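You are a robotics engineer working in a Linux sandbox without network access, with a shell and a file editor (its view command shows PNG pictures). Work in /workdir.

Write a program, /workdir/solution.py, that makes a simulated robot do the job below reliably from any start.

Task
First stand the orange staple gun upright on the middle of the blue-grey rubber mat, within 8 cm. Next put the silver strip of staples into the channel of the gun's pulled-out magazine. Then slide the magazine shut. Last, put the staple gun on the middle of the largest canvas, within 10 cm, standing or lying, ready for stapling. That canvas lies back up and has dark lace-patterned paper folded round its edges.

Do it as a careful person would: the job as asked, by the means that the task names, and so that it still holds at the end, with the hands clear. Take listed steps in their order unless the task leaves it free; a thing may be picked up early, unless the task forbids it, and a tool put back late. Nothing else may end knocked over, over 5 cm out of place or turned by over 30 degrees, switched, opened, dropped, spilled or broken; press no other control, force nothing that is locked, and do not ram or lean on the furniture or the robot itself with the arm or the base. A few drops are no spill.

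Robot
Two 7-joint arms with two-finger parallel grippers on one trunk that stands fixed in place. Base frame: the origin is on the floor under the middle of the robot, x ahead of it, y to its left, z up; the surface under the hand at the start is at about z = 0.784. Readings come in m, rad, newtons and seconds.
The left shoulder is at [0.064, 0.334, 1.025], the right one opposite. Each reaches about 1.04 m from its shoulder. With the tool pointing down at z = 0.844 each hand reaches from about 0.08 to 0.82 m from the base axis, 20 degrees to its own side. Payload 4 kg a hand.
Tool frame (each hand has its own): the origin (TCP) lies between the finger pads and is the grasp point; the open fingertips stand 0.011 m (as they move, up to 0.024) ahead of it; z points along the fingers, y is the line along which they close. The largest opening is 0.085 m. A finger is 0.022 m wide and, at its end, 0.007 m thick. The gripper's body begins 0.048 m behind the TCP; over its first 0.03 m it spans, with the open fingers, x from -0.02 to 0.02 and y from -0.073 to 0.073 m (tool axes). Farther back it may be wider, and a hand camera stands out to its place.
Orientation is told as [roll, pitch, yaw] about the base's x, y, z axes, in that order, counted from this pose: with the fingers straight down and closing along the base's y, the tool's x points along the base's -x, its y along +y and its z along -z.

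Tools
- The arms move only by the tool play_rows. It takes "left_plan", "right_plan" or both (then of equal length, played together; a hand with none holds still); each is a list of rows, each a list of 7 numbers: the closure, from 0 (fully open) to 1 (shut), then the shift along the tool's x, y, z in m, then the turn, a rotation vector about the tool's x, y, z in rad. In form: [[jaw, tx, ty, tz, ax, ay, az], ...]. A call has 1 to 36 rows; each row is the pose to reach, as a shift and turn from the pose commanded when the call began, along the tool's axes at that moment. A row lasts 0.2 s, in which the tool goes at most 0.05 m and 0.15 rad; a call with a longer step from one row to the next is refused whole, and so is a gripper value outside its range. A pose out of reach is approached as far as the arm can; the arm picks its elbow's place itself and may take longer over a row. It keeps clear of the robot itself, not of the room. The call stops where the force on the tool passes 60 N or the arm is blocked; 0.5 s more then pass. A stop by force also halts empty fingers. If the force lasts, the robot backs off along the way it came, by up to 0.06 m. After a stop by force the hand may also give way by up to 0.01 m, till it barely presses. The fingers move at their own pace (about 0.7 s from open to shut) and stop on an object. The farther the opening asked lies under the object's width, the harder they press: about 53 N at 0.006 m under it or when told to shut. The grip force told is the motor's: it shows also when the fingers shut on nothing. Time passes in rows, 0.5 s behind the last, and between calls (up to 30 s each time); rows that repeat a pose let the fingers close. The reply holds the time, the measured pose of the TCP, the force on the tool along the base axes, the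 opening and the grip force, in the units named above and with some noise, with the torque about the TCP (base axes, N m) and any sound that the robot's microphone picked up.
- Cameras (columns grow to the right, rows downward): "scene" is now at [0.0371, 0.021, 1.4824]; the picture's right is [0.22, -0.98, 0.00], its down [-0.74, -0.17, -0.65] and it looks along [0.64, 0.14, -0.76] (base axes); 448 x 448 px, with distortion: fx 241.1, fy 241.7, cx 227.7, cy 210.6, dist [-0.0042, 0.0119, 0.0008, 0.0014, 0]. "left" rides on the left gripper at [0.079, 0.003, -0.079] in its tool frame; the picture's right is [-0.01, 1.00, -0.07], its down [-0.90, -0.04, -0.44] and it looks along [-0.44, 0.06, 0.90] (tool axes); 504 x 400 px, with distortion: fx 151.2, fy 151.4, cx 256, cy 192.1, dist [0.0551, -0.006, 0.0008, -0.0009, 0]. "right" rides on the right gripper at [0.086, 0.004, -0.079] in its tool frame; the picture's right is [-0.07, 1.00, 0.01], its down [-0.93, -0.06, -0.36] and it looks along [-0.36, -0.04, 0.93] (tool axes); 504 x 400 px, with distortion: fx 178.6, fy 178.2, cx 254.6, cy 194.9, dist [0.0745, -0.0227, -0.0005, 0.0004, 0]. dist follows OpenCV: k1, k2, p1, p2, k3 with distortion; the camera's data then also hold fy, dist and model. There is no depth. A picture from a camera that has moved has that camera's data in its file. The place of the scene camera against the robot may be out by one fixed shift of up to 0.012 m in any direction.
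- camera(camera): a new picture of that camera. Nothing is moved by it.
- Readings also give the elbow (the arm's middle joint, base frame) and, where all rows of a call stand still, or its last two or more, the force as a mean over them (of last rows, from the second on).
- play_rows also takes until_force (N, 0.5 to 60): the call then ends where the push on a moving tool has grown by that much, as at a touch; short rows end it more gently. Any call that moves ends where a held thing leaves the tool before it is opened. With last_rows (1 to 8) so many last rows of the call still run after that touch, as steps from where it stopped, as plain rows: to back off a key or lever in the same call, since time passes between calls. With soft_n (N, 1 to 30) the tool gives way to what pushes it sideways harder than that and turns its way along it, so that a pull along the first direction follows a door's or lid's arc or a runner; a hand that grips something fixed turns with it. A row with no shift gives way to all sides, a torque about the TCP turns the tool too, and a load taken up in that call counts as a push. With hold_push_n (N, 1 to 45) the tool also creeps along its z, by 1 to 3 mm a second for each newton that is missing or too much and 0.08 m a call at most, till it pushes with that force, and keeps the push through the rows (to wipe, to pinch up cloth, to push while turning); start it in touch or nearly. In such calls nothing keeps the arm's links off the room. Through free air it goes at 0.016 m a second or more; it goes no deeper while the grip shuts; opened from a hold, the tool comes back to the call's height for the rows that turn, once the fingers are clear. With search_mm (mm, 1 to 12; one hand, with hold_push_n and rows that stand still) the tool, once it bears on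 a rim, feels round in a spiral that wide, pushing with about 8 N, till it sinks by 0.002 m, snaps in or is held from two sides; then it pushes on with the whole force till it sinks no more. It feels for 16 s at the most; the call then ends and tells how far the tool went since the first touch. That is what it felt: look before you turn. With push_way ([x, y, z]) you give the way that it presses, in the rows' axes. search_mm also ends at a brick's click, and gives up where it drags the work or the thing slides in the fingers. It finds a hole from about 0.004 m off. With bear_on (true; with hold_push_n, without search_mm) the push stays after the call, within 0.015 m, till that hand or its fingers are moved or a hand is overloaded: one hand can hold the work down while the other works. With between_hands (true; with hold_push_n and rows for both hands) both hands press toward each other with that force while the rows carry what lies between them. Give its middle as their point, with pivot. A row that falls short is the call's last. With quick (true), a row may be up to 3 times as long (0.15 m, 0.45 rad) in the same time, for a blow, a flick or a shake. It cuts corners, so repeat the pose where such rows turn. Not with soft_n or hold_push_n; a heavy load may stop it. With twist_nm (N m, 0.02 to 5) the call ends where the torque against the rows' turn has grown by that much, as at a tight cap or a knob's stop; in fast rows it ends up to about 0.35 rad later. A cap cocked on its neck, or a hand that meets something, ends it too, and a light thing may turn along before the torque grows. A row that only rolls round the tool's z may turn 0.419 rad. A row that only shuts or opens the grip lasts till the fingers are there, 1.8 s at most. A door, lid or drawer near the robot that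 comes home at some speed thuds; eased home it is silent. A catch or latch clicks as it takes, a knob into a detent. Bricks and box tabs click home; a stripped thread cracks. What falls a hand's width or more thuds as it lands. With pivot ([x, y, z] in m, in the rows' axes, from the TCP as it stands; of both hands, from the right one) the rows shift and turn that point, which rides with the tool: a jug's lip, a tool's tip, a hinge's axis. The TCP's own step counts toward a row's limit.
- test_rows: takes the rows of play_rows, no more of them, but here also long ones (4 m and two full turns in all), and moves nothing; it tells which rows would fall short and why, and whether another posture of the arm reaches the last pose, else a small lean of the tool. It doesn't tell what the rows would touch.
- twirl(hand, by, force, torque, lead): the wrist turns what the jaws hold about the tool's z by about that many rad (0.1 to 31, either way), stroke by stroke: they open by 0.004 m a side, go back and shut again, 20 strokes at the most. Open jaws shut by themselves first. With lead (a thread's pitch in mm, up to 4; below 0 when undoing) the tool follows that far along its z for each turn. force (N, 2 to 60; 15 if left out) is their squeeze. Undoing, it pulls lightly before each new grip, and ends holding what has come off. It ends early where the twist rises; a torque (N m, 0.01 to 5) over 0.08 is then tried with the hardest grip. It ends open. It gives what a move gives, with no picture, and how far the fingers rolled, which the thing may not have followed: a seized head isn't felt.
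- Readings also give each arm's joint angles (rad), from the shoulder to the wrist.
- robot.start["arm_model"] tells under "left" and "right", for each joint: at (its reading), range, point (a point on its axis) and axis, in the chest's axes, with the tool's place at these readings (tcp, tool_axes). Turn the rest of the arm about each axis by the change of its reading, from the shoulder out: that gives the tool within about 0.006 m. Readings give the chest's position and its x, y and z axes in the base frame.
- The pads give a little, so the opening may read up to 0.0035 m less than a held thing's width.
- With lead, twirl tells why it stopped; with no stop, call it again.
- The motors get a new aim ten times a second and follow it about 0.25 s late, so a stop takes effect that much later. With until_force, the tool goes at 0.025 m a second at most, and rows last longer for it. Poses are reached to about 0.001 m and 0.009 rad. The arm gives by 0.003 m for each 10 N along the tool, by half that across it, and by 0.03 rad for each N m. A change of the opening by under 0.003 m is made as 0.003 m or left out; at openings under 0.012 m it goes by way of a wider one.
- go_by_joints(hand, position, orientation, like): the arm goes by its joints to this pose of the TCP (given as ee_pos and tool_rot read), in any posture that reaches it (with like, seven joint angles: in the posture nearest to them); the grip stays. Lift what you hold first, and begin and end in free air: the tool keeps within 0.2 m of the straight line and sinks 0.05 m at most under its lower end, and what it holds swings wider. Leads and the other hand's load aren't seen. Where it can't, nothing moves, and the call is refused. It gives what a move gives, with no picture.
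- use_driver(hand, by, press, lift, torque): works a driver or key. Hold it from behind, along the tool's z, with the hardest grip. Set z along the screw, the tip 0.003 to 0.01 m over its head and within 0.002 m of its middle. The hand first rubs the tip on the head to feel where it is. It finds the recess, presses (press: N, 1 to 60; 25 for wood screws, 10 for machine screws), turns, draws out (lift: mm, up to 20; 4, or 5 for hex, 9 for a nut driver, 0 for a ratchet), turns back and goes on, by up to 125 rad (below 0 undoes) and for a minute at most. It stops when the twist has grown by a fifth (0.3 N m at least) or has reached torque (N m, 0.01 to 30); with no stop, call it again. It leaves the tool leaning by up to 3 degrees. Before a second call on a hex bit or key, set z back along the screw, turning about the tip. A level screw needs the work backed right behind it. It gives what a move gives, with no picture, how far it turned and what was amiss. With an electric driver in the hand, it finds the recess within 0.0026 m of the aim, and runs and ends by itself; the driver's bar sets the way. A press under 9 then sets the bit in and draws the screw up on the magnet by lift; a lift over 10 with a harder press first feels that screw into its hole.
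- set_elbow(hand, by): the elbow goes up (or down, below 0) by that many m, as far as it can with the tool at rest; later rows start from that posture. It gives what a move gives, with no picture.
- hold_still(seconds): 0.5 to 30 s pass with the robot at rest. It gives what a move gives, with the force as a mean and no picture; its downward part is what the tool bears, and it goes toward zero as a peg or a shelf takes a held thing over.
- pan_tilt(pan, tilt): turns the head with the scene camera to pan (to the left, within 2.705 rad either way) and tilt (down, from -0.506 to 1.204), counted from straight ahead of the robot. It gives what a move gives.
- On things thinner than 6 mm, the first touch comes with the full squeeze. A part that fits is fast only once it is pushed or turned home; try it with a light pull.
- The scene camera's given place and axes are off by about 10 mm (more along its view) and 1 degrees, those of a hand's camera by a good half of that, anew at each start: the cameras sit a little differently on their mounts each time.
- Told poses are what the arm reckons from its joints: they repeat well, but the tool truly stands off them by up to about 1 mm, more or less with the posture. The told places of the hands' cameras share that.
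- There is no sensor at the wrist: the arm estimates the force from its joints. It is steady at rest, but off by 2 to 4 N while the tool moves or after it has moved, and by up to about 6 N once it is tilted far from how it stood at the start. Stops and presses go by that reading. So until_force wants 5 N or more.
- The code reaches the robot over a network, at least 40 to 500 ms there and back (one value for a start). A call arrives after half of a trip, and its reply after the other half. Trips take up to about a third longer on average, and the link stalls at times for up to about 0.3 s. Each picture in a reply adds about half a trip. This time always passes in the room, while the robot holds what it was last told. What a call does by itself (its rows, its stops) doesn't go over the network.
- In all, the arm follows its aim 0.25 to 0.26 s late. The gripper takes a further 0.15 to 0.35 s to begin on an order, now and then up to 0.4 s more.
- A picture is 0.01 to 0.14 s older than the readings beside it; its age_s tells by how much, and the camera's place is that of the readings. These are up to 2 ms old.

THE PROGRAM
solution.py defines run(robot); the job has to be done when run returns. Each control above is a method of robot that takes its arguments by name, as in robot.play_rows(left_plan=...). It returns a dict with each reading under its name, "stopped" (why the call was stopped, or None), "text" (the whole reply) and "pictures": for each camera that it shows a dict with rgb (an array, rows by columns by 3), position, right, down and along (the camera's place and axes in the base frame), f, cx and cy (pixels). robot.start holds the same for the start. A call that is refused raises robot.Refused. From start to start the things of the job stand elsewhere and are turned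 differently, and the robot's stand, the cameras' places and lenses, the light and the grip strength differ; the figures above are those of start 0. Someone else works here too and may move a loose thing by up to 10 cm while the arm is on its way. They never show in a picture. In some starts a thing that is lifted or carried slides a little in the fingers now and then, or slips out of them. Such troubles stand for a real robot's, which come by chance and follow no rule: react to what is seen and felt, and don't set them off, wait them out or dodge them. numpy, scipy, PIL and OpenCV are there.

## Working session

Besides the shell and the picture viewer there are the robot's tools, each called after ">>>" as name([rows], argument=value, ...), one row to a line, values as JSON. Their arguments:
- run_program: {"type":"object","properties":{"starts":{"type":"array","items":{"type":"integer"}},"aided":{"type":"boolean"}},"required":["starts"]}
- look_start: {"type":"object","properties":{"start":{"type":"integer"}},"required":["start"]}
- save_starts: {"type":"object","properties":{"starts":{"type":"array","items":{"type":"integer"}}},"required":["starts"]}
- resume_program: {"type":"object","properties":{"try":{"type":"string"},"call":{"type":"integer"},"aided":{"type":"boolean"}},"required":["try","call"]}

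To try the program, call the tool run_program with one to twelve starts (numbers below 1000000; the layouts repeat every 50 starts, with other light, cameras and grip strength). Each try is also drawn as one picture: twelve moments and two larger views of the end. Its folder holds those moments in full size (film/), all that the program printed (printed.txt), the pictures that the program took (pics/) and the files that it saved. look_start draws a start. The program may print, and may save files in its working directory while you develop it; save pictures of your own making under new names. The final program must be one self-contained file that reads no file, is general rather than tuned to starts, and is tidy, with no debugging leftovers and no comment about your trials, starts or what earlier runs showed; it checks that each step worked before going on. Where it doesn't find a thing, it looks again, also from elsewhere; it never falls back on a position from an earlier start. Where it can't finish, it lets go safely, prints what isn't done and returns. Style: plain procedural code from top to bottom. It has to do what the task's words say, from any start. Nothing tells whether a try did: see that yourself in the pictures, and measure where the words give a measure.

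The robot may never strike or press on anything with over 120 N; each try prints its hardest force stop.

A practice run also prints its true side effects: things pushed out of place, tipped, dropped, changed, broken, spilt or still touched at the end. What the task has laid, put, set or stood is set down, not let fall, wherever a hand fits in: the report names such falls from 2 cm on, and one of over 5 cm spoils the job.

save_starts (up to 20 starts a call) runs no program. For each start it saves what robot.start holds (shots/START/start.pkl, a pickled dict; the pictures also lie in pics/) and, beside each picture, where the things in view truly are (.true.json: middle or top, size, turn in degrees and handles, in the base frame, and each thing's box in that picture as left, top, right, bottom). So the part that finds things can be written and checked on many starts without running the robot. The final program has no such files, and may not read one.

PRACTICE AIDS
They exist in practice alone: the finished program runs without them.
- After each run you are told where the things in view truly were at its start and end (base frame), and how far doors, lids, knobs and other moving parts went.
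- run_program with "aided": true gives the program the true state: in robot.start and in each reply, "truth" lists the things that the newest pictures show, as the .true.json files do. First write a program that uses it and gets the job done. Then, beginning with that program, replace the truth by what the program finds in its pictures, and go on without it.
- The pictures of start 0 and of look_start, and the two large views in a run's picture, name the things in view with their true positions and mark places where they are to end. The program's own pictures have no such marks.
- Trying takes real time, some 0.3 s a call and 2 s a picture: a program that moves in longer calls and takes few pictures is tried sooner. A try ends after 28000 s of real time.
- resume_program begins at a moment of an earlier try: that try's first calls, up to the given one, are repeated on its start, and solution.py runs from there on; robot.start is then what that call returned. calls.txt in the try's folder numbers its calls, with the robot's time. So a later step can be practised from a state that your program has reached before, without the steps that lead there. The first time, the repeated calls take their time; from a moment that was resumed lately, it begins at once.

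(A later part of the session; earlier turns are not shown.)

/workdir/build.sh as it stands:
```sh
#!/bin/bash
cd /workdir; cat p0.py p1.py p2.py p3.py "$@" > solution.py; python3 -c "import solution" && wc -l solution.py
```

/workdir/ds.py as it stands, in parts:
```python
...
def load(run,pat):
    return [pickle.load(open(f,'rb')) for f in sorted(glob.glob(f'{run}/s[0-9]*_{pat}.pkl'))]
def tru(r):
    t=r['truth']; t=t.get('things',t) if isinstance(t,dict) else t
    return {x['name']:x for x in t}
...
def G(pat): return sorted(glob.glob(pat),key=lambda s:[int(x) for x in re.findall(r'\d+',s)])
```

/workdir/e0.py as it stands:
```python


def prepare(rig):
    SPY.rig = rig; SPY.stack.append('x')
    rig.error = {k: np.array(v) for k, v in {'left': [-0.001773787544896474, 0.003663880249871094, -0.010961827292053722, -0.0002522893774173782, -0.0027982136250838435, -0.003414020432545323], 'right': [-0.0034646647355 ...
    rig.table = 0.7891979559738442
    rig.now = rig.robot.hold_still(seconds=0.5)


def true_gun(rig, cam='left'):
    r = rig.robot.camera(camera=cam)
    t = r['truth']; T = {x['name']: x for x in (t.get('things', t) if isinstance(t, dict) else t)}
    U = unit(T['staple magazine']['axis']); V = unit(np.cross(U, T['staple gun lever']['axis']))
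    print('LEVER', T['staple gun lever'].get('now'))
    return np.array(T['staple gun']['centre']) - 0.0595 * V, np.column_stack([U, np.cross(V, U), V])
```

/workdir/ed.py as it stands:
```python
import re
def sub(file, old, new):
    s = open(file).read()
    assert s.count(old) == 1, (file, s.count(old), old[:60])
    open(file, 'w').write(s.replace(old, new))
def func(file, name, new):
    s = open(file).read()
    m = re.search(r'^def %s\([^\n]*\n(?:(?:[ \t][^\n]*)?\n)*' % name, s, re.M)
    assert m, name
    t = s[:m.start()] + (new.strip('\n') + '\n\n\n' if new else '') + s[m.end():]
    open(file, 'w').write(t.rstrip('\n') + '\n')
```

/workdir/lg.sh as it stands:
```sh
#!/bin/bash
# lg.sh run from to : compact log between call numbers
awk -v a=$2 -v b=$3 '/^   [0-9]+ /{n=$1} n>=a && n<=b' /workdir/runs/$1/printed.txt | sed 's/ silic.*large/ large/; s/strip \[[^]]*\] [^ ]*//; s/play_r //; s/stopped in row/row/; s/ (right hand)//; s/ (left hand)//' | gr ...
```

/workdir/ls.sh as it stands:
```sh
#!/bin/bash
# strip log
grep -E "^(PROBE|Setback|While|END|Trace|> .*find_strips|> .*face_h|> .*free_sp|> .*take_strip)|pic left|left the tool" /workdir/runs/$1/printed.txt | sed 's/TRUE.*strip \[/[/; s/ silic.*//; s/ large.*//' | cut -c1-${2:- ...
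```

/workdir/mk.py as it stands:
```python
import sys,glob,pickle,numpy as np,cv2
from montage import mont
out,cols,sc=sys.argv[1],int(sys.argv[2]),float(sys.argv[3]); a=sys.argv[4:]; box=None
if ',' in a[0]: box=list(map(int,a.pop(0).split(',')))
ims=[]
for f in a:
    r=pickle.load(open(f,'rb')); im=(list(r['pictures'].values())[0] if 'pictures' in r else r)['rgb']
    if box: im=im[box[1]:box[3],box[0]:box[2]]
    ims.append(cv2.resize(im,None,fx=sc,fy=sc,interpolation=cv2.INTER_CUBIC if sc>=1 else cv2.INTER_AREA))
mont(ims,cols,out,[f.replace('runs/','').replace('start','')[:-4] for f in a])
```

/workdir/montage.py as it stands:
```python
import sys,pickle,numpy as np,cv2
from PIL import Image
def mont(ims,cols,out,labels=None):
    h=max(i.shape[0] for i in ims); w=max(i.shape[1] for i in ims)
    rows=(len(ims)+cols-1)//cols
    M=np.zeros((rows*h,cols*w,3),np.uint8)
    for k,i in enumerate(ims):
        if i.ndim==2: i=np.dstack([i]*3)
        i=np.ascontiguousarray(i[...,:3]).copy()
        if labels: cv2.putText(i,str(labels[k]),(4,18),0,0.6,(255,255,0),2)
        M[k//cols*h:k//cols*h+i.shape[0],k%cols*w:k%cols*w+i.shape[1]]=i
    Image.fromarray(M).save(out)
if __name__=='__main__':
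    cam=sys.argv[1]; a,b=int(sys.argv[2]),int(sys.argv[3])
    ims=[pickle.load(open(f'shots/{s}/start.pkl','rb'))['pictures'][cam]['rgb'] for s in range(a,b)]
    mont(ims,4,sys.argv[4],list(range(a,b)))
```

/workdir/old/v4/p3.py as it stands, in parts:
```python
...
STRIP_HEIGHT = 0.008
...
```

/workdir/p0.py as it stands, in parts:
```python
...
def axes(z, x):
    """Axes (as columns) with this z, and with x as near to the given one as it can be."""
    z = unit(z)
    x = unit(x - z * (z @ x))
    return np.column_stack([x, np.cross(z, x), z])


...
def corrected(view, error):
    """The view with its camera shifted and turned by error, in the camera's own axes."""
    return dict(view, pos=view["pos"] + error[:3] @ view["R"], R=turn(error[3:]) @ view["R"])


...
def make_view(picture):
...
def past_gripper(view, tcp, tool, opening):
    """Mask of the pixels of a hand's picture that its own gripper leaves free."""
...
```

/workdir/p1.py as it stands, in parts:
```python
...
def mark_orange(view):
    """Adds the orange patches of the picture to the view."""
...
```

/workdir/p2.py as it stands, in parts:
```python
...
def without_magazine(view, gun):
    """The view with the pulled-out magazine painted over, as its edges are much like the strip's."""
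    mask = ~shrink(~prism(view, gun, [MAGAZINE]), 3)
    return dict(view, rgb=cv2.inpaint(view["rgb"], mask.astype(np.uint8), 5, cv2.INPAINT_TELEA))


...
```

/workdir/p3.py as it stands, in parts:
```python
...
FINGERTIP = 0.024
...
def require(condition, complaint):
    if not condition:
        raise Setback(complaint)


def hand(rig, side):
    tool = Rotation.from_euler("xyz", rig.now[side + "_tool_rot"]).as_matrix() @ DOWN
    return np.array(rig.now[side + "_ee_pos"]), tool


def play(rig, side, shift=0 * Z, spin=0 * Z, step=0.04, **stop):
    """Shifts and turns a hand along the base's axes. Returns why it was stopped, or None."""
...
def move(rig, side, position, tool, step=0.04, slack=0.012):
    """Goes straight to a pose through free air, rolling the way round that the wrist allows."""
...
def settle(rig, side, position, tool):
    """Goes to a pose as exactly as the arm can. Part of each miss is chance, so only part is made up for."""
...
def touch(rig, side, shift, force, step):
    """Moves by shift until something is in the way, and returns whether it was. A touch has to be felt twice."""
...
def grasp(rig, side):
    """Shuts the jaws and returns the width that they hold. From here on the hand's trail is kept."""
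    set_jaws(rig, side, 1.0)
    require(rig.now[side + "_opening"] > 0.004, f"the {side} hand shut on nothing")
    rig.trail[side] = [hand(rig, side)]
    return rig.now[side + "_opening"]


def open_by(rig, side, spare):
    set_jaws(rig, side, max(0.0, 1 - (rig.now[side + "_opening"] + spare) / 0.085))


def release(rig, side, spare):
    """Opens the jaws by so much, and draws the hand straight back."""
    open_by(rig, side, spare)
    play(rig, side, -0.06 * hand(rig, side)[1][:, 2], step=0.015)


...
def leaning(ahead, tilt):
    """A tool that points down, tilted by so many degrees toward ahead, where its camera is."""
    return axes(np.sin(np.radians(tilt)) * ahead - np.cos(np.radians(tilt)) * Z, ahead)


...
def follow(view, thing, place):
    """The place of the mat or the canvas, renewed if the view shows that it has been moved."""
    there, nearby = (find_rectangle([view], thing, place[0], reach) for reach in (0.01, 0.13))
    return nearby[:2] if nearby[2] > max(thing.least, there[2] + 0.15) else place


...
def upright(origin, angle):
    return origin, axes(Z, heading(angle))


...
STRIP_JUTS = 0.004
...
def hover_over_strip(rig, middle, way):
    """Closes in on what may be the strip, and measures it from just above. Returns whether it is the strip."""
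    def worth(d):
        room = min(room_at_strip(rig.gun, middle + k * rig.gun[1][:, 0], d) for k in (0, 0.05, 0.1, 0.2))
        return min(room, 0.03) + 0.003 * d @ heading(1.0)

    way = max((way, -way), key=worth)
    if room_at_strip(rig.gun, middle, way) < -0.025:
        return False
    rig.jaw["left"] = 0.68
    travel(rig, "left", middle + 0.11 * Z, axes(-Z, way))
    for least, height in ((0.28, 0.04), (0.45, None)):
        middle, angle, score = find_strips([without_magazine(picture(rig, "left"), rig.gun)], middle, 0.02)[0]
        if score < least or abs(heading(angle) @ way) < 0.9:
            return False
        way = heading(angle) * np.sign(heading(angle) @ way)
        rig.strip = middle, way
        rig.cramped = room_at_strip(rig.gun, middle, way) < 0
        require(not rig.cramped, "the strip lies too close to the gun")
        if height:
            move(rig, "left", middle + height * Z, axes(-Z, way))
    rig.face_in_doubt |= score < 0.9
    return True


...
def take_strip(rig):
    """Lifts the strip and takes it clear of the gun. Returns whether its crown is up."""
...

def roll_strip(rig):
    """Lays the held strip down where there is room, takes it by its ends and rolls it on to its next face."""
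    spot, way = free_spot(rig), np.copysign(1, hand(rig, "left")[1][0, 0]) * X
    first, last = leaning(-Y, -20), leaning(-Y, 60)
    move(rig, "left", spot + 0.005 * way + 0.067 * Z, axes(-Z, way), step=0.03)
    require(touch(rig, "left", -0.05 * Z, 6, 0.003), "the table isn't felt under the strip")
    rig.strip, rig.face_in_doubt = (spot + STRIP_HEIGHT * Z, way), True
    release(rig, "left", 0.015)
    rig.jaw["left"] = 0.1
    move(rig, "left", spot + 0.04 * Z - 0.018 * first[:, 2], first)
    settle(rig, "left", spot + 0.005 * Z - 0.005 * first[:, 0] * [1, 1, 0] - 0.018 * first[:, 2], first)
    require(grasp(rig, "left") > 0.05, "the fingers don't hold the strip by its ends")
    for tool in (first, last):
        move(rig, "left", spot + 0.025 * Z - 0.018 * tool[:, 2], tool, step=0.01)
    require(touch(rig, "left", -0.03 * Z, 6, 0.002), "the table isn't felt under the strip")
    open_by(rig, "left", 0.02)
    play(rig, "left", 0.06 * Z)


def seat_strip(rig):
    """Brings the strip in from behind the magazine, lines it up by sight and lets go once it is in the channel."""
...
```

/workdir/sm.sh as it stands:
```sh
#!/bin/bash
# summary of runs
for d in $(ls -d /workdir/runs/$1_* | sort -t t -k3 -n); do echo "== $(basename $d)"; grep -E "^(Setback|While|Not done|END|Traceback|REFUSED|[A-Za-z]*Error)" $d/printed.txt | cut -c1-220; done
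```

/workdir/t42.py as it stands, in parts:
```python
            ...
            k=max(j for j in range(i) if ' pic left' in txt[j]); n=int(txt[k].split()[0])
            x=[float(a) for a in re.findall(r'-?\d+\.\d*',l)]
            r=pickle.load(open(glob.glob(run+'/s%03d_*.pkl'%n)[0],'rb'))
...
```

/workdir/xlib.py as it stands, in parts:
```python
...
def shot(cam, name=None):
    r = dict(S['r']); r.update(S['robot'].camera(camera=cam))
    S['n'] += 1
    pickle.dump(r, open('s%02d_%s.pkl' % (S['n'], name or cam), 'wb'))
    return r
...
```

```bash
cd /workdir && r=$(ls runs | tail -1); ./sm.sh ${r%_*}; ./ls.sh $r 140 | uniq -f1; grep -E "place_on_mat|come_up_to_gun/|crown" runs/$r/printed.txt
```

```text
== 033_start5
Setback while loading the strip: the strip lies too close to the gun
Setback while loading the strip: the strip of staples can't be found
Setback while loading the strip: the strip lies too close to the gun
Setback while loading the strip: the strip of staples can't be found
Setback while loading the strip: the strip of staples can't be found
Setback while loading the strip: the left hand fell short
Setback while loading the strip: the strip of staples can't be found
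Setback while loading the strip: the strip of staples can't be found
Not done: loading the strip, shutting the magazine, putting the gun on the canvas
END t 1580.2 calls 707
   2 pic left [0.352, 0.07, 0.793] 47.0/180
> hover_over_strip/find_strips (([0.3714 0.1426 0.7972] 3.0369 0.1434)) 2.2s
   32 pic left [0.352, 0.07, 0.793] 47.0/180
> find_strip/find_strips (([0.4918 0.0598 0.7972] 0.1396 0.2735) ([0.3502 0.0706 0.7972] 2.3736 0.2731) ([0.433  0.0478 0.7972] 0.2793 0.202
   42 pic left [0.352, 0.07, 0.793] 47.0/180
> hover_over_strip/find_strips (([0.499  0.0566 0.7972] 0.2793 0.2537)) 2.2s
   47 pic left [0.352, 0.07, 0.793] 47.0/180
> hover_over_strip/find_strips (([0.3518 0.0698 0.7972] 2.4086 0.8861)) 2.3s
Setback while loading the strip: the strip lies too close to the gun
   78 pic left [0.352, 0.07, 0.793] 47.0/180
> hover_over_strip/find_strips (([0.351  0.069  0.7972] 2.3736 0.8978)) 2.4s
   89 pic left [0.352, 0.07, 0.793] 47.0/180
> hover_over_strip/find_strips (([0.3502 0.0706 0.7972] 2.3736 1.1593)) 2.4s
> take_strip/find_strip None 4.9s
> take_strip/crown_is_up False 0.0s
   109 pic left TRUE 
> hover_over_strip/find_strips (([0.351  0.0698 0.7972] 2.3736 1.0252)) 2.3s
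   112 pic left TRUE 
> hover_over_strip/find_strips (([0.3502 0.0706 0.7972] 2.3736 1.2077)) 2.3s
> take_strip/find_strip None 4.7s
> do_job/take_strip False 9.7s
> roll_strip/free_spot [0.54   0.25   0.7892] 0.0s
   147 pic left [0.541, 0.249, 0.793] 90.0/180
> hover_over_strip/find_strips (([0.5432 0.2468 0.7972] 0.0349 0.2405)) 2.2s
   151 pic left [0.541, 0.249, 0.793] 90.0/180
> find_strip/find_strips (([0.5652 0.3436 0.7972] 1.6057 0.1970) ([0.5412 0.2476 0.7972] 0.0000 0.1553) ([0.4104 0.1252 0.7972] 1.1170 0.081
   161 pic left [0.541, 0.249, 0.793] 90.0/180
> hover_over_strip/find_strips (([0.5644 0.33   0.7972] 1.6057 0.1686)) 2.2s
   165 pic left [0.541, 0.249, 0.793] 90.0/180
> find_strip/find_strips (([0.5384 0.2489 0.7972] 0.0000 0.4380) ([0.4916 0.0449 0.7972] 0.2793 0.2583) ([0.4568 0.0509 0.7972] 0.3491 0.163
   175 pic left [0.541, 0.249, 0.793] 90.0/180
> hover_over_strip/find_strips (([0.544  0.2497 0.7972] 0.0000 0.2311)) 2.2s
   180 pic left [0.541, 0.249, 0.793] 90.0/180
> hover_over_strip/find_strips (([0.4996 0.0457 0.7972] 0.2793 0.2780)) 2.3s
   184 pic left [0.541, 0.249, 0.793] 90.0/180
> find_strip/find_strips (([0.2312 0.4336 0.7972] 2.8623 0.2966) ([0.5408 0.2488 0.7972] 0.0000 0.2550) ([0.806  0.1768 0.7972] 0.8378 0.244
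   194 pic left [0.541, 0.249, 0.793] 90.0/180
> hover_over_strip/find_strips (([0.544  0.248  0.7972] 3.0718 0.1679)) 2.3s
   199 pic left [0.541, 0.249, 0.793] 90.0/180
> hover_over_strip/find_strips (([0.238  0.4072 0.7972] 1.9897 0.1070)) 2.4s
   204 pic left [0.541, 0.249, 0.793] 90.0/180
> hover_over_strip/find_strips (([0.2592 0.006  0.7972] 0.3142 0.2631)) 2.3s
   209 pic left [0.541, 0.249, 0.793] 90.0/180
> hover_over_strip/find_strips (([0.6896 0.4436 0.7972] 2.9671 0.2909)) 2.2s
   212 pic left [0.541, 0.249, 0.793] 90.0/180
> hover_over_strip/find_strips (([0.6736 0.4468 0.7972] 2.8972 0.3003)) 2.3s
Setback while loading the strip: the strip of staples can't be found
   224 pic left [0.541, 0.249, 0.793] 90.0/180
> hover_over_strip/find_strips (([0.6768 0.4452 0.7972] 2.8972 0.3291)) 2.4s
   235 pic left [0.541, 0.249, 0.793] 90.0/180
> hover_over_strip/find_strips (([0.6616 0.4532 0.7972] 2.7925 0.2524)) 2.4s
   239 pic left [0.541, 0.249, 0.793] 90.0/180
> find_strip/find_strips (([0.6204 0.5844 0.7972] 2.7925 0.2292) ([0.5784 0.57   0.7972] 1.1868 0.2198) ([0.8148 0.3564 0.7972] 0.0000 0.180
   249 pic left [0.541, 0.249, 0.793] 90.0/180
> hover_over_strip/find_strips (([0.6012 0.5876 0.7972] 2.8274 0.2853)) 2.4s
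   252 pic left [0.541, 0.249, 0.793] 90.0/180
> hover_over_strip/find_strips (([0.618  0.5812 0.7972] 2.7925 0.2445)) 2.4s
   257 pic left [0.541, 0.249, 0.793] 90.0/180
> hover_over_strip/find_strips (([0.5808 0.5588 0.7972] 1.1868 0.3419)) 2.6s
   260 pic left [0.541, 0.249, 0.793] 90.0/180
> hover_over_strip/find_strips (([0.5792 0.5596 0.7972] 1.1170 0.2376)) 2.6s
   264 pic left [0.541, 0.249, 0.793] 90.0/180
> find_strip/find_strips (([0.5385 0.2465 0.7972] 0.0000 0.4493) ([0.4821 0.0569 0.7972] 0.3491 0.2266) ([0.5193 0.0533 0.7972] 0.4189 0.121
   274 pic left [0.541, 0.249, 0.793] 90.0/180
> hover_over_strip/find_strips (([0.5473 0.2489 0.7972] 0.0349 0.2026)) 2.9s
   279 pic left [0.541, 0.249, 0.793] 90.0/180
> hover_over_strip/find_strips (([0.4829 0.0417 0.7972] 0.1745 0.2936)) 2.7s
Setback while loading the strip: the strip lies too close to the gun
   311 pic left [0.541, 0.249, 0.793] 90.0/180
> hover_over_strip/find_strips (([0.4933 0.0561 0.7972] 0.2793 0.2409)) 2.6s
   323 pic left [0.541, 0.249, 0.793] 90.0/180
> find_strip/find_strips (([0.4289 0.0429 0.7972] 0.3491 0.1824) ([0.4985 0.0453 0.7972] 0.2793 0.1564) ([0.5393 0.0669 0.7972] 0.0698 0.069
   332 pic left [0.541, 0.249, 0.793] 90.0/180
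> find_strip/find_strips (([0.5313 0.2465 0.7972] 0.0000 0.3395) ([0.4941 0.0617 0.7972] 0.1396 0.2517) ([0.5265 0.0437 0.7972] 1.8151 0.150
   342 pic left [0.541, 0.249, 0.793] 90.0/180
> hover_over_strip/find_strips (([0.5433 0.2481 0.7972] 0.0698 0.2536)) 2.5s
   347 pic left [0.541, 0.249, 0.793] 90.0/180
> hover_over_strip/find_strips (([0.4949 0.0577 0.7972] 0.3142 0.2046)) 2.9s
   351 pic left [0.541, 0.249, 0.793] 90.0/180
> find_strip/find_strips (([0.5408 0.2488 0.7972] 0.0000 0.3014) ([0.2312 0.4336 0.7972] 2.8623 0.2550) ([0.8084 0.1792 0.7972] 0.8378 0.215
   361 pic left [0.541, 0.249, 0.793] 90.0/180
> hover_over_strip/find_strips (([0.544  0.2496 0.7972] 0.0000 0.2243)) 2.9s
   366 pic left [0.541, 0.249, 0.793] 90.0/180
> hover_over_strip/find_strips (([0.6492 0.5384 0.7972] 1.2217 0.4100)) 2.9s
   369 pic left [0.541, 0.249, 0.793] 90.0/180
> hover_over_strip/find_strips (([0.6492 0.5376 0.7972] 1.2217 0.2235)) 2.9s
   374 pic left [0.541, 0.249, 0.793] 90.0/180
> hover_over_strip/find_strips (([0.2724 0.0904 0.7972] 1.5010 0.2907)) 3.3s
   377 pic left [0.541, 0.249, 0.793] 90.0/180
> hover_over_strip/find_strips (([0.274  0.104  0.7972] 1.5010 0.2640)) 3.0s
   382 pic left [0.541, 0.249, 0.793] 90.0/180
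> hover_over_strip/find_strips (([ 0.234  -0.0448  0.7972] 1.8500 0.1732)) 2.8s
Setback while loading the strip: the strip of staples can't be found
   394 pic left [0.541, 0.249, 0.793] 90.0/180
> hover_over_strip/find_strips (([0.2732 0.0952 0.7972] 1.5010 0.2207)) 2.6s
   406 pic left [0.541, 0.249, 0.793] 90.0/180
> find_strip/find_strips (([0.2724 0.0808 0.7972] 1.4661 0.2490) ([0.2748 0.1588 0.7972] 1.6057 0.1255) ([0.2736 0.1156 0.7972] 1.6057 0.118
   416 pic left [0.541, 0.249, 0.793] 90.0/180
> hover_over_strip/find_strips (([0.2732 0.0928 0.7972] 1.5010 0.2547)) 2.5s
   420 pic left [0.541, 0.249, 0.793] 90.0/180
> find_strip/find_strips (([0.5316 0.2467 0.7972] 0.0000 0.3176) ([0.492  0.0607 0.7972] 0.1396 0.2431) ([0.2532 0.0835 0.7972] 0.6981 0.174
   430 pic left [0.541, 0.249, 0.793] 90.0/180
> hover_over_strip/find_strips (([0.5436 0.2491 0.7972] 3.1067 0.2103)) 2.5s
   435 pic left [0.541, 0.249, 0.793] 90.0/180
> hover_over_strip/find_strips (([0.4904 0.0567 0.7972] 0.3142 0.2125)) 2.8s
   439 pic left [0.541, 0.249, 0.793] 90.0/180
> find_strip/find_strips (([0.2336 0.4456 0.7972] 2.8623 0.2527) ([0.5408 0.2488 0.7972] 0.0000 0.2361) ([0.2624 0.0292 0.7972] 1.6755 0.196
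   449 pic left [0.541, 0.249, 0.793] 90.0/180
> hover_over_strip/find_strips (([0.556  0.248  0.7972] 3.0718 0.2067)) 2.3s
   454 pic left [0.541, 0.249, 0.793] 90.0/180
> hover_over_strip/find_strips (([0.28   0.0108 0.7972] 0.1396 0.1414)) 2.2s
   459 pic left [0.541, 0.249, 0.793] 90.0/180
> hover_over_strip/find_strips (([ 0.234  -0.0464  0.7972] 1.8500 0.2187)) 2.2s
   464 pic left [0.541, 0.249, 0.793] 90.0/180
> hover_over_strip/find_strips (([0.6484 0.536  0.7972] 1.1868 0.4119)) 2.2s
   467 pic left [0.541, 0.249, 0.793] 90.0/180
> hover_over_strip/find_strips (([0.6484 0.536  0.7972] 1.2217 0.3039)) 2.2s
Setback while loading the strip: the strip of staples can't be found
   479 pic left [0.541, 0.249, 0.793] 90.0/180
> hover_over_strip/find_strips (([0.6492 0.5384 0.7972] 1.2217 0.3870)) 2.1s
   490 pic left [0.541, 0.249, 0.793] 90.0/180
> hover_over_strip/find_strips (([0.6492 0.5376 0.7972] 1.2217 0.2823)) 2.2s
   494 pic left [0.541, 0.249, 0.793] 90.0/180
> find_strip/find_strips (([0.6492 0.5372 0.7972] 1.1868 0.2814) ([0.7068 0.4544 0.7972] 3.0020 0.2398) ([0.6552 0.674  0.7972] 1.1170 0.208
   504 pic left [0.541, 0.249, 0.793] 90.0/180
> hover_over_strip/find_strips (([0.646  0.5316 0.7972] 1.1519 0.2731)) 2.2s
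   509 pic left [0.541, 0.249, 0.793] 90.0/180
> hover_over_strip/find_strips (([0.6876 0.4584 0.7972] 3.0020 0.2700)) 2.1s
Setback while loading the strip: the left hand fell short
   520 pic left [0.541, 0.249, 0.793] 90.0/180
> hover_over_strip/find_strips (([0.6468 0.5336 0.7972] 1.2217 0.3175)) 2.0s
   531 pic left [0.541, 0.249, 0.793] 90.0/180
> hover_over_strip/find_strips (([0.6524 0.5464 0.7972] 1.2217 0.3209)) 2.1s
   535 pic left [0.541, 0.249, 0.793] 90.0/180
> find_strip/find_strips (([0.648  0.5348 0.7972] 1.1868 0.2653) ([0.708  0.4544 0.7972] 3.0020 0.2292) ([0.5928 0.5144 0.7972] 2.7227 0.201
   545 pic left [0.541, 0.249, 0.793] 90.0/180
> hover_over_strip/find_strips (([0.648  0.5364 0.7972] 1.2217 0.2552)) 2.1s
   550 pic left [0.541, 0.249, 0.793] 90.0/180
> hover_over_strip/find_strips (([0.6944 0.4416 0.7972] 2.9671 0.2700)) 2.0s
   555 pic left [0.541, 0.249, 0.793] 90.0/180
> hover_over_strip/find_strips (([0.6008 0.5136 0.7972] 2.7925 0.2329)) 2.0s
   559 pic left [0.541, 0.249, 0.793] 90.0/180
> find_strip/find_strips (([0.5315 0.2488 0.7972] 0.0000 0.3874) ([0.4943 0.0616 0.7972] 0.1396 0.2487) ([0.4451 0.0508 0.7972] 0.2793 0.157
   569 pic left [0.541, 0.249, 0.793] 90.0/180
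> hover_over_strip/find_strips (([0.5443 0.2488 0.7972] 3.0718 0.2947)) 2.0s
   572 pic left [0.541, 0.249, 0.793] 90.0/180
> hover_over_strip/find_strips (([0.5459 0.2488 0.7972] 0.0000 0.2396)) 2.0s
   577 pic left [0.541, 0.249, 0.793] 90.0/180
> hover_over_strip/find_strips (([0.5007 0.0592 0.7972] 0.3142 0.1962)) 2.0s
   581 pic left [0.541, 0.249, 0.793] 90.0/180
> find_strip/find_strips (([0.5408 0.2488 0.7972] 0.0000 0.2719) ([0.2336 0.4456 0.7972] 2.8623 0.2418) ([0.698  0.4432 0.7972] 2.9322 0.210
   591 pic left [0.541, 0.249, 0.793] 90.0/180
> hover_over_strip/find_strips (([0.5432 0.2472 0.7972] 0.0000 0.2185)) 1.9s
   596 pic left [0.541, 0.249, 0.793] 90.0/180
> hover_over_strip/find_strips (([0.6804 0.4448 0.7972] 2.8972 0.2856)) 1.9s
   599 pic left [0.541, 0.249, 0.793] 90.0/180
> hover_over_strip/find_strips (([0.6612 0.4512 0.7972] 3.0718 0.2512)) 2.0s
   604 pic left [0.541, 0.249, 0.793] 90.0/180
> hover_over_strip/find_strips (([0.2728 0.1084 0.7972] 1.6057 0.2550)) 2.0s
   609 pic left [0.541, 0.249, 0.793] 90.0/180
> hover_over_strip/find_strips (([0.4968 0.0456 0.7972] 0.3142 0.2389)) 2.0s
Setback while loading the strip: the strip of staples can't be found
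   621 pic left [0.541, 0.249, 0.793] 90.0/180
> hover_over_strip/find_strips (([0.6876 0.4592 0.7972] 3.0020 0.2998)) 1.9s
   632 pic left [0.541, 0.249, 0.793] 90.0/180
> hover_over_strip/find_strips (([0.6788 0.4464 0.7972] 2.8274 0.2708)) 1.9s
   636 pic left [0.541, 0.249, 0.793] 90.0/180
> find_strip/find_strips (([0.702  0.44   0.7972] 3.0020 0.1902) ([0.5904 0.518  0.7972] 2.7227 0.1702) ([0.822  0.356  0.7972] 0.0000 0.162
   646 pic left [0.541, 0.249, 0.793] 90.0/180
> hover_over_strip/find_strips (([0.694  0.4424 0.7972] 2.9671 0.2804)) 1.9s
   649 pic left [0.541, 0.249, 0.793] 90.0/180
> hover_over_strip/find_strips (([0.678  0.4472 0.7972] 2.7925 0.3056)) 2.0s
   653 pic left [0.541, 0.249, 0.793] 90.0/180
> find_strip/find_strips (([0.5309 0.2469 0.7972] 0.0000 0.3446) ([0.4949 0.0621 0.7972] 0.1396 0.2373) ([0.2525 0.0837 0.7972] 0.6283 0.174
   663 pic left [0.541, 0.249, 0.793] 90.0/180
> hover_over_strip/find_strips (([0.5437 0.2493 0.7972] 3.1067 0.1969)) 2.0s
   668 pic left [0.541, 0.249, 0.793] 90.0/180
> hover_over_strip/find_strips (([0.5005 0.0589 0.7972] 0.1396 0.2444)) 2.0s
   672 pic left [0.541, 0.249, 0.793] 90.0/180
> find_strip/find_strips (([0.2336 0.4456 0.7972] 2.8623 0.2698) ([0.542  0.2488 0.7972] 0.0000 0.2305) ([0.2528 0.412  0.7972] 1.4661 0.222
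   682 pic left [0.541, 0.249, 0.793] 90.0/180
> hover_over_strip/find_strips (([0.5444 0.2472 0.7972] 0.0349 0.3072)) 2.2s
   685 pic left [0.541, 0.249, 0.793] 90.0/180
> hover_over_strip/find_strips (([0.546  0.248  0.7972] 0.0000 0.4377)) 2.3s
   690 pic left [0.541, 0.249, 0.793] 90.0/180
> hover_over_strip/find_strips (([0.2424 0.4176 0.7972] 2.3387 0.1047)) 2.3s
   695 pic left [0.541, 0.249, 0.793] 90.0/180
> hover_over_strip/find_strips (([0.2728 0.0904 0.7972] 1.5010 0.2867)) 2.1s
   698 pic left [0.541, 0.249, 0.793] 90.0/180
> hover_over_strip/find_strips (([0.2736 0.0984 0.7972] 1.5010 0.3173)) 2.2s
   703 pic left [0.541, 0.249, 0.793] 90.0/180
> hover_over_strip/find_strips (([ 0.2508 -0.0056  0.7972] 0.6981 0.1476)) 2.4s
Setback while loading the strip: the strip of staples can't be found
END t 1580.2 calls 707
> do_job/place_on_mat ([ 0.434  -0.068   0.7952] rpy[ 0.  0. 90.]) 0.2s
> come_up_to_gun/fit_resting_gun (([ 0.399  -0.0685  0.7939] rpy[-0.9 -0.5 88.7]) 0.8197) 0.0s
> take_strip/crown_is_up False 0.0s
> do_job/place_on_mat ([ 0.394  -0.038   0.7952] rpy[ 0.  0. 90.]) 0.2s
> come_up_to_gun/fit_resting_gun (([ 0.4348 -0.0669  0.7936] rpy[-1.2 -0.5 89.1]) 0.8343) 0.0s
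```

```bash
cd /workdir && python3 mk.py v/a.png 3 2.4 150,130,360,330 runs/033_start5/s{089,112,147,572,685,151}_*.pkl;  ./lg.sh 033_start5 125 146 200 | grep -v "hold_s" | sed 's/ q\[.*el1...//' | cut -c1-110
```

```text
   125 L t455 [0.3462, 0.0737, 0.8172] F[1.2, -0.2, 0.2] o0.0115/20   
   126 L t456 [0.3462, 0.0736, 0.856] F[0.3, 0.5, -0.2] o0.0115/20   
   127 L t458 [0.345, 0.1716, 0.8556] F[-0.2, -0.9, 0.9] o0.0115/20   
> roll_strip/free_spot [0.54   0.25   0.7892] 0.0s
   128 L t463 [0.4408, 0.2103, 0.8565] F[-0.4, -0.5, 0.0] o0.0112/20   
   129 L t468 [0.5355, 0.2489, 0.8569] F[0.0, -0.9, 0.7] o0.0112/19   
   130 L t472 [0.5368, 0.2485, 0.8177] F[-0.6, 0.0, 1.8] o0.0112/19 6 row 16: the force on the tool changed by
   131 L t473 [0.5358, 0.2485, 0.818] F[-0.6, 0.2, 2.2] o0.0112/19 6 row 3: the force on the tool changed by a
   132 L t475 [0.5357, 0.2486, 0.818] F[-0.5, 0.4, 1.3] o0.0263/0   
   133 L t476 [0.5359, 0.2495, 0.8783] F[0.1, -0.6, 0.5] o0.0263/0   
   134 L t479 [0.5397, 0.2435, 0.8452] F[-0.4, -0.1, 0.0] o0.0770/0   
   135 L t481 [0.5402, 0.2486, 0.8114] F[-1.0, -0.1, 1.0] o0.0770/0   
   136 L t483 [0.54, 0.2484, 0.8112] F[-1.0, -0.2, 0.9] o0.0601/19   
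   137 L t484 [0.5402, 0.244, 0.8317] F[-1.8, 0.0, 0.3] o0.0601/19   
   138 L t487 [0.5403, 0.2659, 0.8229] F[3.2, -1.0, 0.6] o0.0601/19   
   139 L t490 [0.5401, 0.2658, 0.8089] F[2.4, -1.4, 1.2] o0.0601/20 6 row 11: the force on the tool changed by
   140 L t491 [0.5402, 0.266, 0.8089] F[2.7, -1.4, 1.2] o0.0601/20 6 row 3: the force on the tool changed by a
   141 L t493 [0.5402, 0.266, 0.8089] F[2.4, -1.7, 0.7] o0.0803/0   
   142 L t494 [0.54, 0.2666, 0.8679] F[1.2, -0.2, 0.1] o0.0803/0   
   143 L t496 [0.5409, 0.2658, 0.9999] F[1.7, -0.5, 0.8] o0.0266/0   
   144 L t500 [0.5399, 0.2503, 0.9984] F[-0.1, 1.3, 0.0] o0.0266/0   
   145 L t501 [0.5402, 0.2493, 0.9073] F[-0.5, -0.7, 0.3] o0.0266/0   
```

View /workdir/v/a.png

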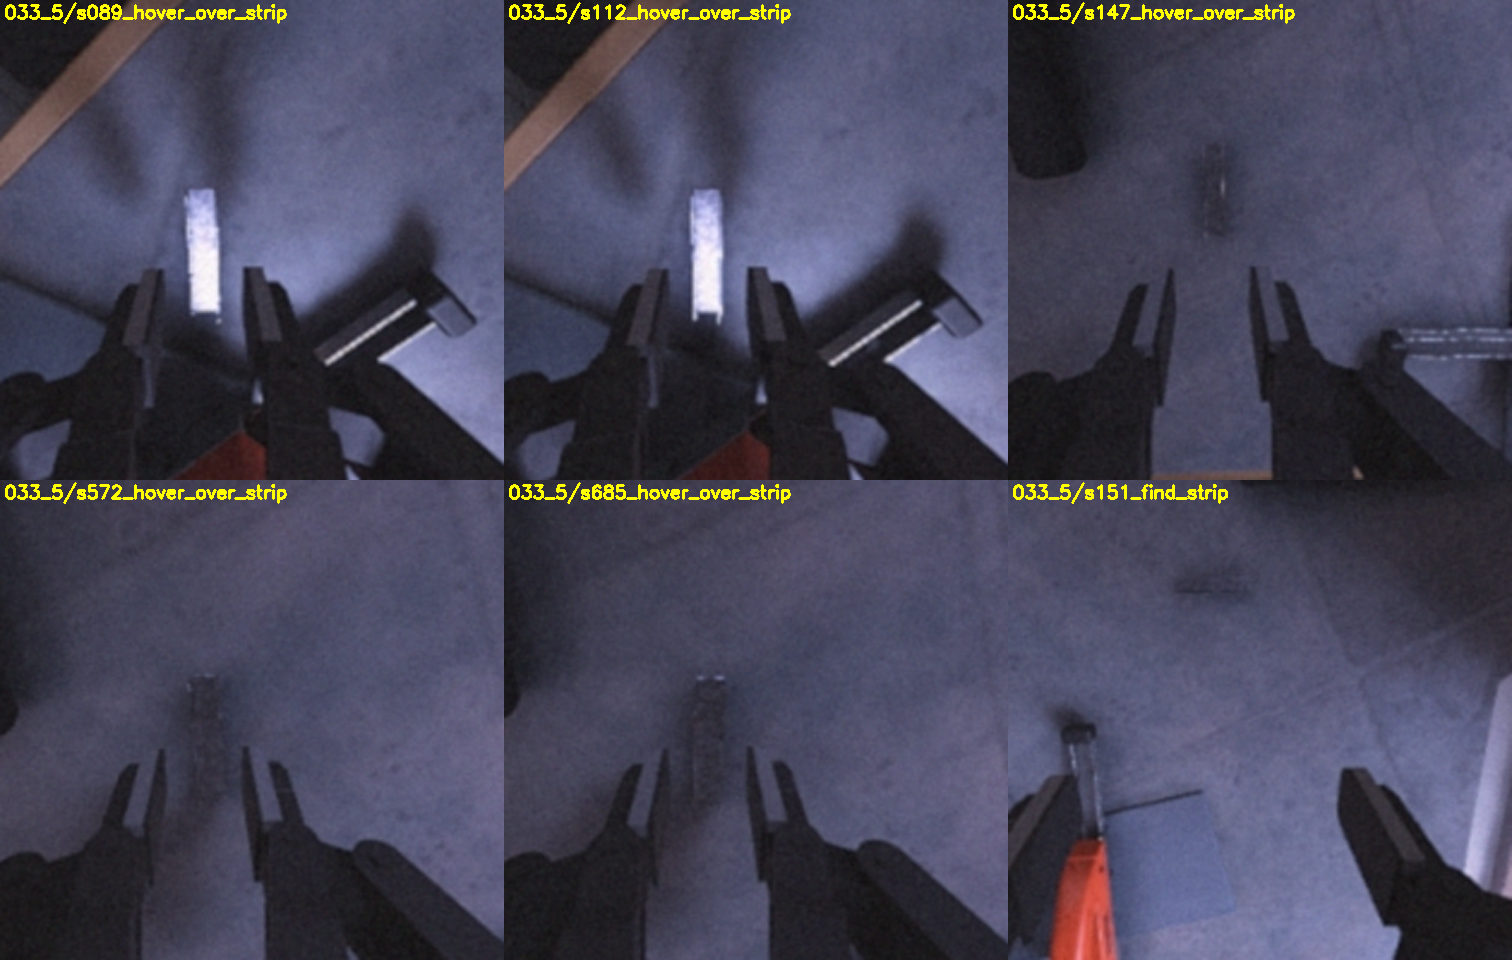

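```bash
cd /workdir && cat > t44.py <<'E'
from ds import *
import sys
last=None
for f in G('runs/'+sys.argv[1]+'/s[0-9]*.pkl'):
    r=pickle.load(open(f,'rb')); m=tru(r).get('staple magazine')
    if m and m['now']!=last: print(f,m['now']); last=m['now']
E
python3 t44.py 033_start5; ./lg.sh 033_start5 55 76 200 | grep -v "hold_s" | sed 's/ q\[.*el1...//' | cut -c1-130
```

```text
runs/033_start5/s002_x.pkl 0.0948
runs/033_start5/s073_find_gun.pkl 0.0924
runs/033_start5/s306_find_gun.pkl 0.0862
   55 R t344 [0.3936, -0.0724, 0.9997] F[0.2, -0.5, -1.0] o0.0684/0   
   57 pic right TRUE ([ 0.394  -0.068   0.7945] rpy[ 0.   0.  91.1])  large [0.982, 0.049, 0.798] 93.0/0
> come_up_to_gun/fit_resting_gun (([ 0.399  -0.0685  0.7939] rpy[-0.9 -0.5 88.7]) 0.8197) 0.0s
   58 R t349 [0.396, -0.0718, 0.929] F[-0.2, 0.6, -0.4] o0.0684/0 10  
   59 R t351 [0.396, -0.0718, 0.9297] F[-0.5, 0.5, 0.3] o0.0230/20   
   60 R t352 [0.396, -0.0716, 0.9596] F[-0.3, 0.2, -6.8] o0.0227/20   
   61 R t353 [0.3968, -0.0713, 0.9806] F[-0.3, 1.6, -5.2] o0.0227/20   
   62 R t354 [0.4103, -0.0716, 0.9791] F[-0.2, 1.7, -5.8] o0.0227/20   
   63 R t355 [0.423, -0.0701, 0.9809] F[-0.4, 0.3, -4.2] o0.0227/20   
   64 R t356 [0.4345, -0.0699, 0.9797] F[-0.5, 0.9, -5.1] o0.0227/20   
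   65 R t360 [0.4341, -0.0697, 0.9298] F[-0.6, -0.2, -2.3] o0.0230/20 7 row 20: the force on the tool changed by as mu 
   66 R t362 [0.4341, -0.0697, 0.9298] F[-0.8, -0.2, -2.3] o0.0230/20 7 row 3: the force on the tool changed by as muc 
   67 R t363 [0.4342, -0.0697, 0.9299] F[-0.5, 0.0, 0.5] o0.0536/0   
   68 R t365 [0.4336, -0.0703, 0.9898] F[0.0, 0.8, -1.3] o0.0536/0   
   69 R t366 [0.4334, -0.0703, 0.9995] F[0.1, 1.6, -1.3] o0.0536/0   
   70 go_by_ R t374 [0.4202, -0.3405, 1.0203] F[-1.3, 1.1, -1.2] o0.0536/0   
   71 R t377 [0.2393, -0.1886, 1.0605] F[-0.1, -0.4, -0.3] o0.0853/0   
   73 pic right TRUE ([ 0.431  -0.066   0.7945] rpy[ 0.  0. 90.])  large [0.982, 0.049, 0.798] 93.0/0
> find_gun/search_gun (([ 0.4338 -0.066   0.7937] rpy[-0.6 -0.6 90.1]) 0.8864) 0.3s
> follow/find_rectangle ([ 0.402  -0.048   0.7952] 0.2094 0.3169) 0.2s
> follow/find_rectangle ([ 0.334  -0.144   0.7952] 1.7104 0.4662) 0.3s
> do_job/follow ([ 0.394  -0.048   0.7952] 0.2094) 0.5s
   74 go_by_ R t383 [0.4205, -0.3402, 1.0203] F[-0.5, 1.3, -1.0] o0.0853/0   
   75 L t387 [0.4313, 0.1431, 0.9993] F[-1.3, -0.2, 0.2] o0.0853/0   
   76 L t388 [0.4313, 0.1415, 0.9954] F[-0.7, 0.0, 0.4] o0.0853/0   
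```

```bash
cd /workdir && cat > t45.py <<'E'
from ds import *
for run in G('runs/01[6789]_*')+G('runs/0[23]*_start*'):
    L=[l for l in open(run+'/printed.txt') if l.startswith('> follow/find_rect')]
    o=[]
    for a,b in zip(L[::2],L[1::2]):
        a,b=[[float(x) for x in re.findall(r'-?\d+\.\d*',l)] for l in (a,b)]
        far=norm(np.subtract(a[:2],b[:2]))>0.02
        o.append('%.2f%s'%(a[4],'->%.2f'%b[4] if far else ''))
    F=[[float(x) for x in re.findall(r'-?\d+\.\d*',l)][4] for l in open(run+'/printed.txt') if l.startswith('> find_flat_thing/find_rect')]
    if o: print(run[5:],'F',np.round(F[:3],2),' '.join(o[:8]))
E
python3 t45.py
```

```text
016_start0 F [0.9  0.65 0.76] 0.50->0.52 0.51
016_start3 F [0.8  0.59 0.55] 0.59 0.33->0.35
016_start5 F [0.82 0.7  0.91] 0.43->0.57 0.67
016_start10 F [0.94 0.72 0.67] 0.68 0.57
017_start3 F [0.82 0.59 0.56] 0.74 0.67 0.32->0.53 0.47
017_start5 F [0.82 0.69 0.9 ] 0.75 0.49 0.00->0.00 0.00->0.00 0.00->0.00 0.64
017_start14 F [0.93 0.66 0.67] 0.80 0.77 0.68 0.02->0.07 0.26 0.65 0.48
017_start19 F [0.84 0.76 0.7 ] 0.86 0.51 0.20->0.21 0.47
020_start5 F [0.82 0.7  0.91] 0.74 0.72 0.48 0.00->0.00 0.10->0.43 0.69 0.69 0.70
020_start14 F [0.92 0.67 0.67] 0.80 0.68 0.68 0.02->0.08 0.63
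020_start15 F [0.93 0.61 0.57] 0.53 0.64 0.53->0.56 0.04->0.16 0.47
020_start22 F [0.92 0.56 0.75] 0.76 0.57 0.15->0.25 0.66
020_start29 F [0.87 0.67 0.63] 0.73 0.53 0.07->0.21 0.75
020_start33 F [0.91 0.78 0.89] 0.93 0.62 0.06->0.07 0.77
024_start2 F [0.92 0.75 0.84] 0.93 0.44->0.46 0.00->0.01 0.00->0.01 0.00->0.01 0.00->0.01 0.00->0.01 0.00->0.01
024_start4 F [0.82 0.77 0.75] 0.70 0.63 0.45->0.47 0.01->0.02 0.00->0.02 0.00->0.02 0.01->0.02 0.00->0.01
024_start5 F [0.82] 0.73 0.71 0.48 0.49 0.48 0.48 0.48 0.48
024_start6 F [0.88] 0.82 0.61 0.61 0.61 0.62 0.62 0.61 0.61
024_start24 F [0.88 0.81 0.79] 0.83 0.60 0.19 0.16 0.18 0.16 0.18 0.18
024_start33 F [0.91 0.8  0.89] 0.93 0.61 0.06 0.05->0.06 0.06->0.07 0.07->0.07 0.06->0.07 0.06->0.06
025_start5 F [] 0.49 0.46 0.59 0.40->0.49
028_start2 F [0.92 0.75 0.81] 0.93 0.42->0.49 0.00->0.01 0.70
028_start5 F [0.82 0.7  0.91] 0.74 0.70 0.51 0.00->0.00 0.71
028_start14 F [0.93 0.67 0.71] 0.80 0.68 0.02->0.08 0.70
028_start24 F [0.88] 0.84 0.61 0.61 0.61 0.61 0.61 0.61 0.61
028_start33 F [0.9  0.77 0.88] 0.93 0.86 0.64 0.03->0.04 0.03->0.04 0.03->0.04 0.03->0.04 0.03->0.04
028_start38 F [0.95 0.61 0.69] 0.95 0.61 0.09->0.25 0.68
029_start0 F [0.9  0.71 0.73] 0.87 0.62 0.05->0.17 0.70
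029_start6 F [0.87 0.67 0.69] 0.82 0.62 0.03->0.08 0.79
029_start15 F [0.93 0.62 0.62] 0.53 0.54 0.04->0.17 0.53
029_start24 F [0.88 0.8  0.78] 0.85 0.61 0.18->0.21 0.79
029_start29 F [0.86 0.67 0.63] 0.73 0.57 0.06->0.19 0.74
029_start33 F [0.9] 0.92 0.61 0.62 0.62 0.62 0.62 0.63 0.62
032_start33 F [0.79 0.78 0.89] 0.63 0.62 0.61 0.07 0.75
033_start5 F [0.65] 0.42->0.44 0.43->0.44 0.32->0.47 0.32->0.46 0.32->0.46 0.50 0.51 0.51
```

```bash
cd /workdir && python3 - <<'E'
from ed import *
sub('p3.py','max(thing.least, there[2] + 0.15)','max(0.6, there[2] + 0.2)')
func('p3.py','picture','''
def picture(rig, side, shots=1):
    """The view of a hand's camera; the mean of several shots has less grain."""
    rig.now = rig.robot.hold_still(seconds=0.5)
    taken = [rig.robot.camera(camera=side)["pictures"][side] for _ in range(shots)]
    mean = np.mean([shot["rgb"] for shot in taken], 0).round()
    view = corrected(make_view(dict(taken[-1], rgb=mean)), rig.error[side])
    view["free"] = past_gripper(view, *hand(rig, side), rig.now[side + "_opening"])
    mark_orange(view)
    return view
''')
sub('p3.py','without_magazine(picture(rig, "left"), rig.gun)','without_magazine(picture(rig, "left", 3), rig.gun)')
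func('p3.py','roll_strip','''
def roll_strip(rig):
    """Lays the held strip down where there is room, takes it by its ends and rolls it on to its next face."""
    spot, way = free_spot(rig), np.copysign(1, hand(rig, "left")[1][0, 0]) * X
    first, last, pinch = leaning(-Y, -17), leaning(-Y, 70), [-0.004, 0, 0.021]
    move(rig, "left", spot + 0.005 * way + 0.067 * Z, axes(-Z, way), step=0.03)
    require(touch(rig, "left", -0.05 * Z, 6, 0.003), "the table isn't felt under the strip")
    spot = hand(rig, "left")[0] - 0.005 * way - (FINGERTIP + STRIP_JUTS) * Z
    rig.strip, rig.face_in_doubt = (spot + STRIP_HEIGHT * Z, way), True
    release(rig, "left", 0.015)
    rig.jaw["left"] = 0.05
    move(rig, "left", spot + 0.04 * Z - first @ pinch, first)
    settle(rig, "left", spot + 0.004 * Z - first @ pinch, first)
    require(grasp(rig, "left") > 0.05, "the fingers don't hold the strip by its ends")
    for tool in (first, last):
        move(rig, "left", spot + 0.02 * Z - tool @ pinch, tool, step=0.01)
    require(touch(rig, "left", -0.03 * Z, 6, 0.002), "the table isn't felt under the strip")
    open_by(rig, "left", 0.012)
    play(rig, "left", 0.06 * Z)
''')
E
cat > e5.py <<'E'

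def do_job(rig):
    prepare(rig)
    rig.jaw['left'] = 1.0; rig.trail['left'] = [hand(rig, 'left')]
    rig.gun = upright(np.array([0.431, -0.066, rig.table + 0.006]), np.pi / 2)
    rig.mat = np.array([0.397, -0.047, rig.table + 0.006]), np.radians(13)
    global free_spot
    free_spot = lambda rig: np.array([0.54, 0.25, rig.table])
    try:
        for k in range(5):
            roll_strip(rig)
            take_strip(rig)
    except (Setback, rig.robot.Refused) as e: print('Setback', e)
E
./build.sh dbg.py e0.py e5.py; cat runs/033_start5/calls.txt | sed -n '250,258p' | cut -c1-150
```

```text
1299 solution.py
250 452.0 s play_rows
251 452.9 s play_rows
252 453.8 s play_rows
253 455.2 s play_rows
254 456.5 s play_rows
255 458.0 s play_rows
256 463.1 s play_rows
257 468.2 s play_rows
258 472.0 s play_rows
```

>>> resume_program(try="033_start5", call=257, aided=true)

```text
start 5: the program ran to its end; ended at 470 s after 2 calls; force stops 0; side effects: none; picture: runs/034_start5/film.png
truly, at the start (base frame, m): staple gun middle [0.54, -0.257, 0.804], turned 163.0 degrees; iron rest top [0.397, -0.047, 0.795], turned 103.0 degrees; strip of staples middle [0.466, 0.155, 0.793], turned 171.0 degrees; staple channel top [0.488, -0.11, 0.807], turned 163.0 degrees; staple magazine middle [0.493, -0.093, 0.807], slid to 0.0949 (shut 0.0, open 0.095); large canvas middle [0.982, 0.049, 0.798], turned 93.0 degrees; staple gun lever middle [0.617, -0.254, 0.802], turned to -0.0 degrees (shut 0.0, open 27.0); silicone iron rest middle [0.397, -0.047, 0.792], turned 103.0 degrees
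truly, at the end (base frame, m): staple gun middle [0.431, -0.066, 0.854], turned 0.0 degrees; iron rest top [0.397, -0.047, 0.795], turned 103.0 degrees; strip of staples middle [0.514, 0.244, 0.793], turned 134.0 degrees; staple channel top [0.43, 0.077, 0.798], turned 0.0 degrees; staple magazine middle [0.43, 0.094, 0.803], slid to 0.0924 (shut 0.0, open 0.095); large canvas middle [0.982, 0.049, 0.798], turned 93.0 degrees; staple lifter middle [0.664, 0.456, 0.8], turned -10.0 degrees; claw hammer middle [0.72, 0.351, 0.804], turned 5.0 degrees; staple gun lever middle [0.431, -0.061, 0.931], turned to -0.0 degrees (shut 0.0, open 27.0); staple box middle [0.61, 0.555, 0.799], turned -112.0 degrees; silicone iron rest middle [0.397, -0.047, 0.792], turned 103.0 degrees; pencil middle [0.848, 0.491, 0.793], turned -7.0 degrees
truly, parts that move: staple magazine slides from 0 (shut) to 95 (open) mm: 94.9 at the start, 92.4 to 94.9 on the way, 92.4 at the end; staple gun lever turns from 0 (shut) to 27 (open) degrees: -0 at the start, -0 to -0 on the way, -0 at the end
```

```bash
cd /workdir && r=$(ls runs | tail -1); ./sm.sh ${r%_*}; ./ls.sh $r 100 | uniq -f1 | head -70
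```

```text
== 034_start5
Setback the left hand lost its hold
END t 470.2 calls 2
Setback the left hand lost its hold
END t 470.2 calls 2
```

```bash
cd /workdir && head -5 runs/034_start5/printed.txt | cut -c1-250
```

```text
   2 play_r L t470 [0.535, 0.2499, 0.8561] F[0.0, 0.3, 0.8] o0.0000/16 q[-0.39  0.84 -0.96  1.64  0.76  1.08  2.35] el1.31   
Setback the left hand lost its hold
END t 470.2 calls 2
                                                                                                                                                                                                                                                          
```

>>> resume_program(try="033_start5", call=257, aided=true)

```text
start 5: the program ran to its end; ended at 868 s after 283 calls; force stops 0; side effects: staple strip is still touched; picture: runs/035_start5/film.png
truly, at the start (base frame, m): staple gun middle [0.54, -0.257, 0.804], turned 163.0 degrees; iron rest top [0.397, -0.047, 0.795], turned 103.0 degrees; strip of staples middle [0.466, 0.155, 0.793], turned 171.0 degrees; staple channel top [0.488, -0.11, 0.807], turned 163.0 degrees; staple magazine middle [0.493, -0.093, 0.807], slid to 0.0949 (shut 0.0, open 0.095); large canvas middle [0.982, 0.049, 0.798], turned 93.0 degrees; staple gun lever middle [0.617, -0.254, 0.802], turned to -0.0 degrees (shut 0.0, open 27.0); silicone iron rest middle [0.397, -0.047, 0.792], turned 103.0 degrees
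truly, at the end (base frame, m): staple gun middle [0.431, -0.066, 0.854], turned 0.0 degrees; iron rest top [0.397, -0.047, 0.795], turned 103.0 degrees; strip of staples middle [0.541, 0.26, 0.831], turned 86.0 degrees; staple channel top [0.43, 0.077, 0.798], turned 0.0 degrees; staple magazine middle [0.43, 0.094, 0.803], slid to 0.0924 (shut 0.0, open 0.095); large canvas middle [0.982, 0.049, 0.798], turned 93.0 degrees; staple lifter middle [0.664, 0.456, 0.8], turned -10.0 degrees; claw hammer middle [0.721, 0.352, 0.804], turned 5.0 degrees; staple gun lever middle [0.431, -0.061, 0.931], turned to -0.0 degrees (shut 0.0, open 27.0); staple box middle [0.61, 0.555, 0.799], turned -112.0 degrees; silicone iron rest middle [0.397, -0.047, 0.792], turned 103.0 degrees; pencil middle [0.848, 0.491, 0.793], turned -7.0 degrees
truly, parts that move: staple magazine slides from 0 (shut) to 95 (open) mm: 94.9 at the start, 92.4 to 94.9 on the way, 92.4 at the end; staple gun lever turns from 0 (shut) to 27 (open) degrees: -0 at the start, -0 to -0 on the way, -0 at the end
```

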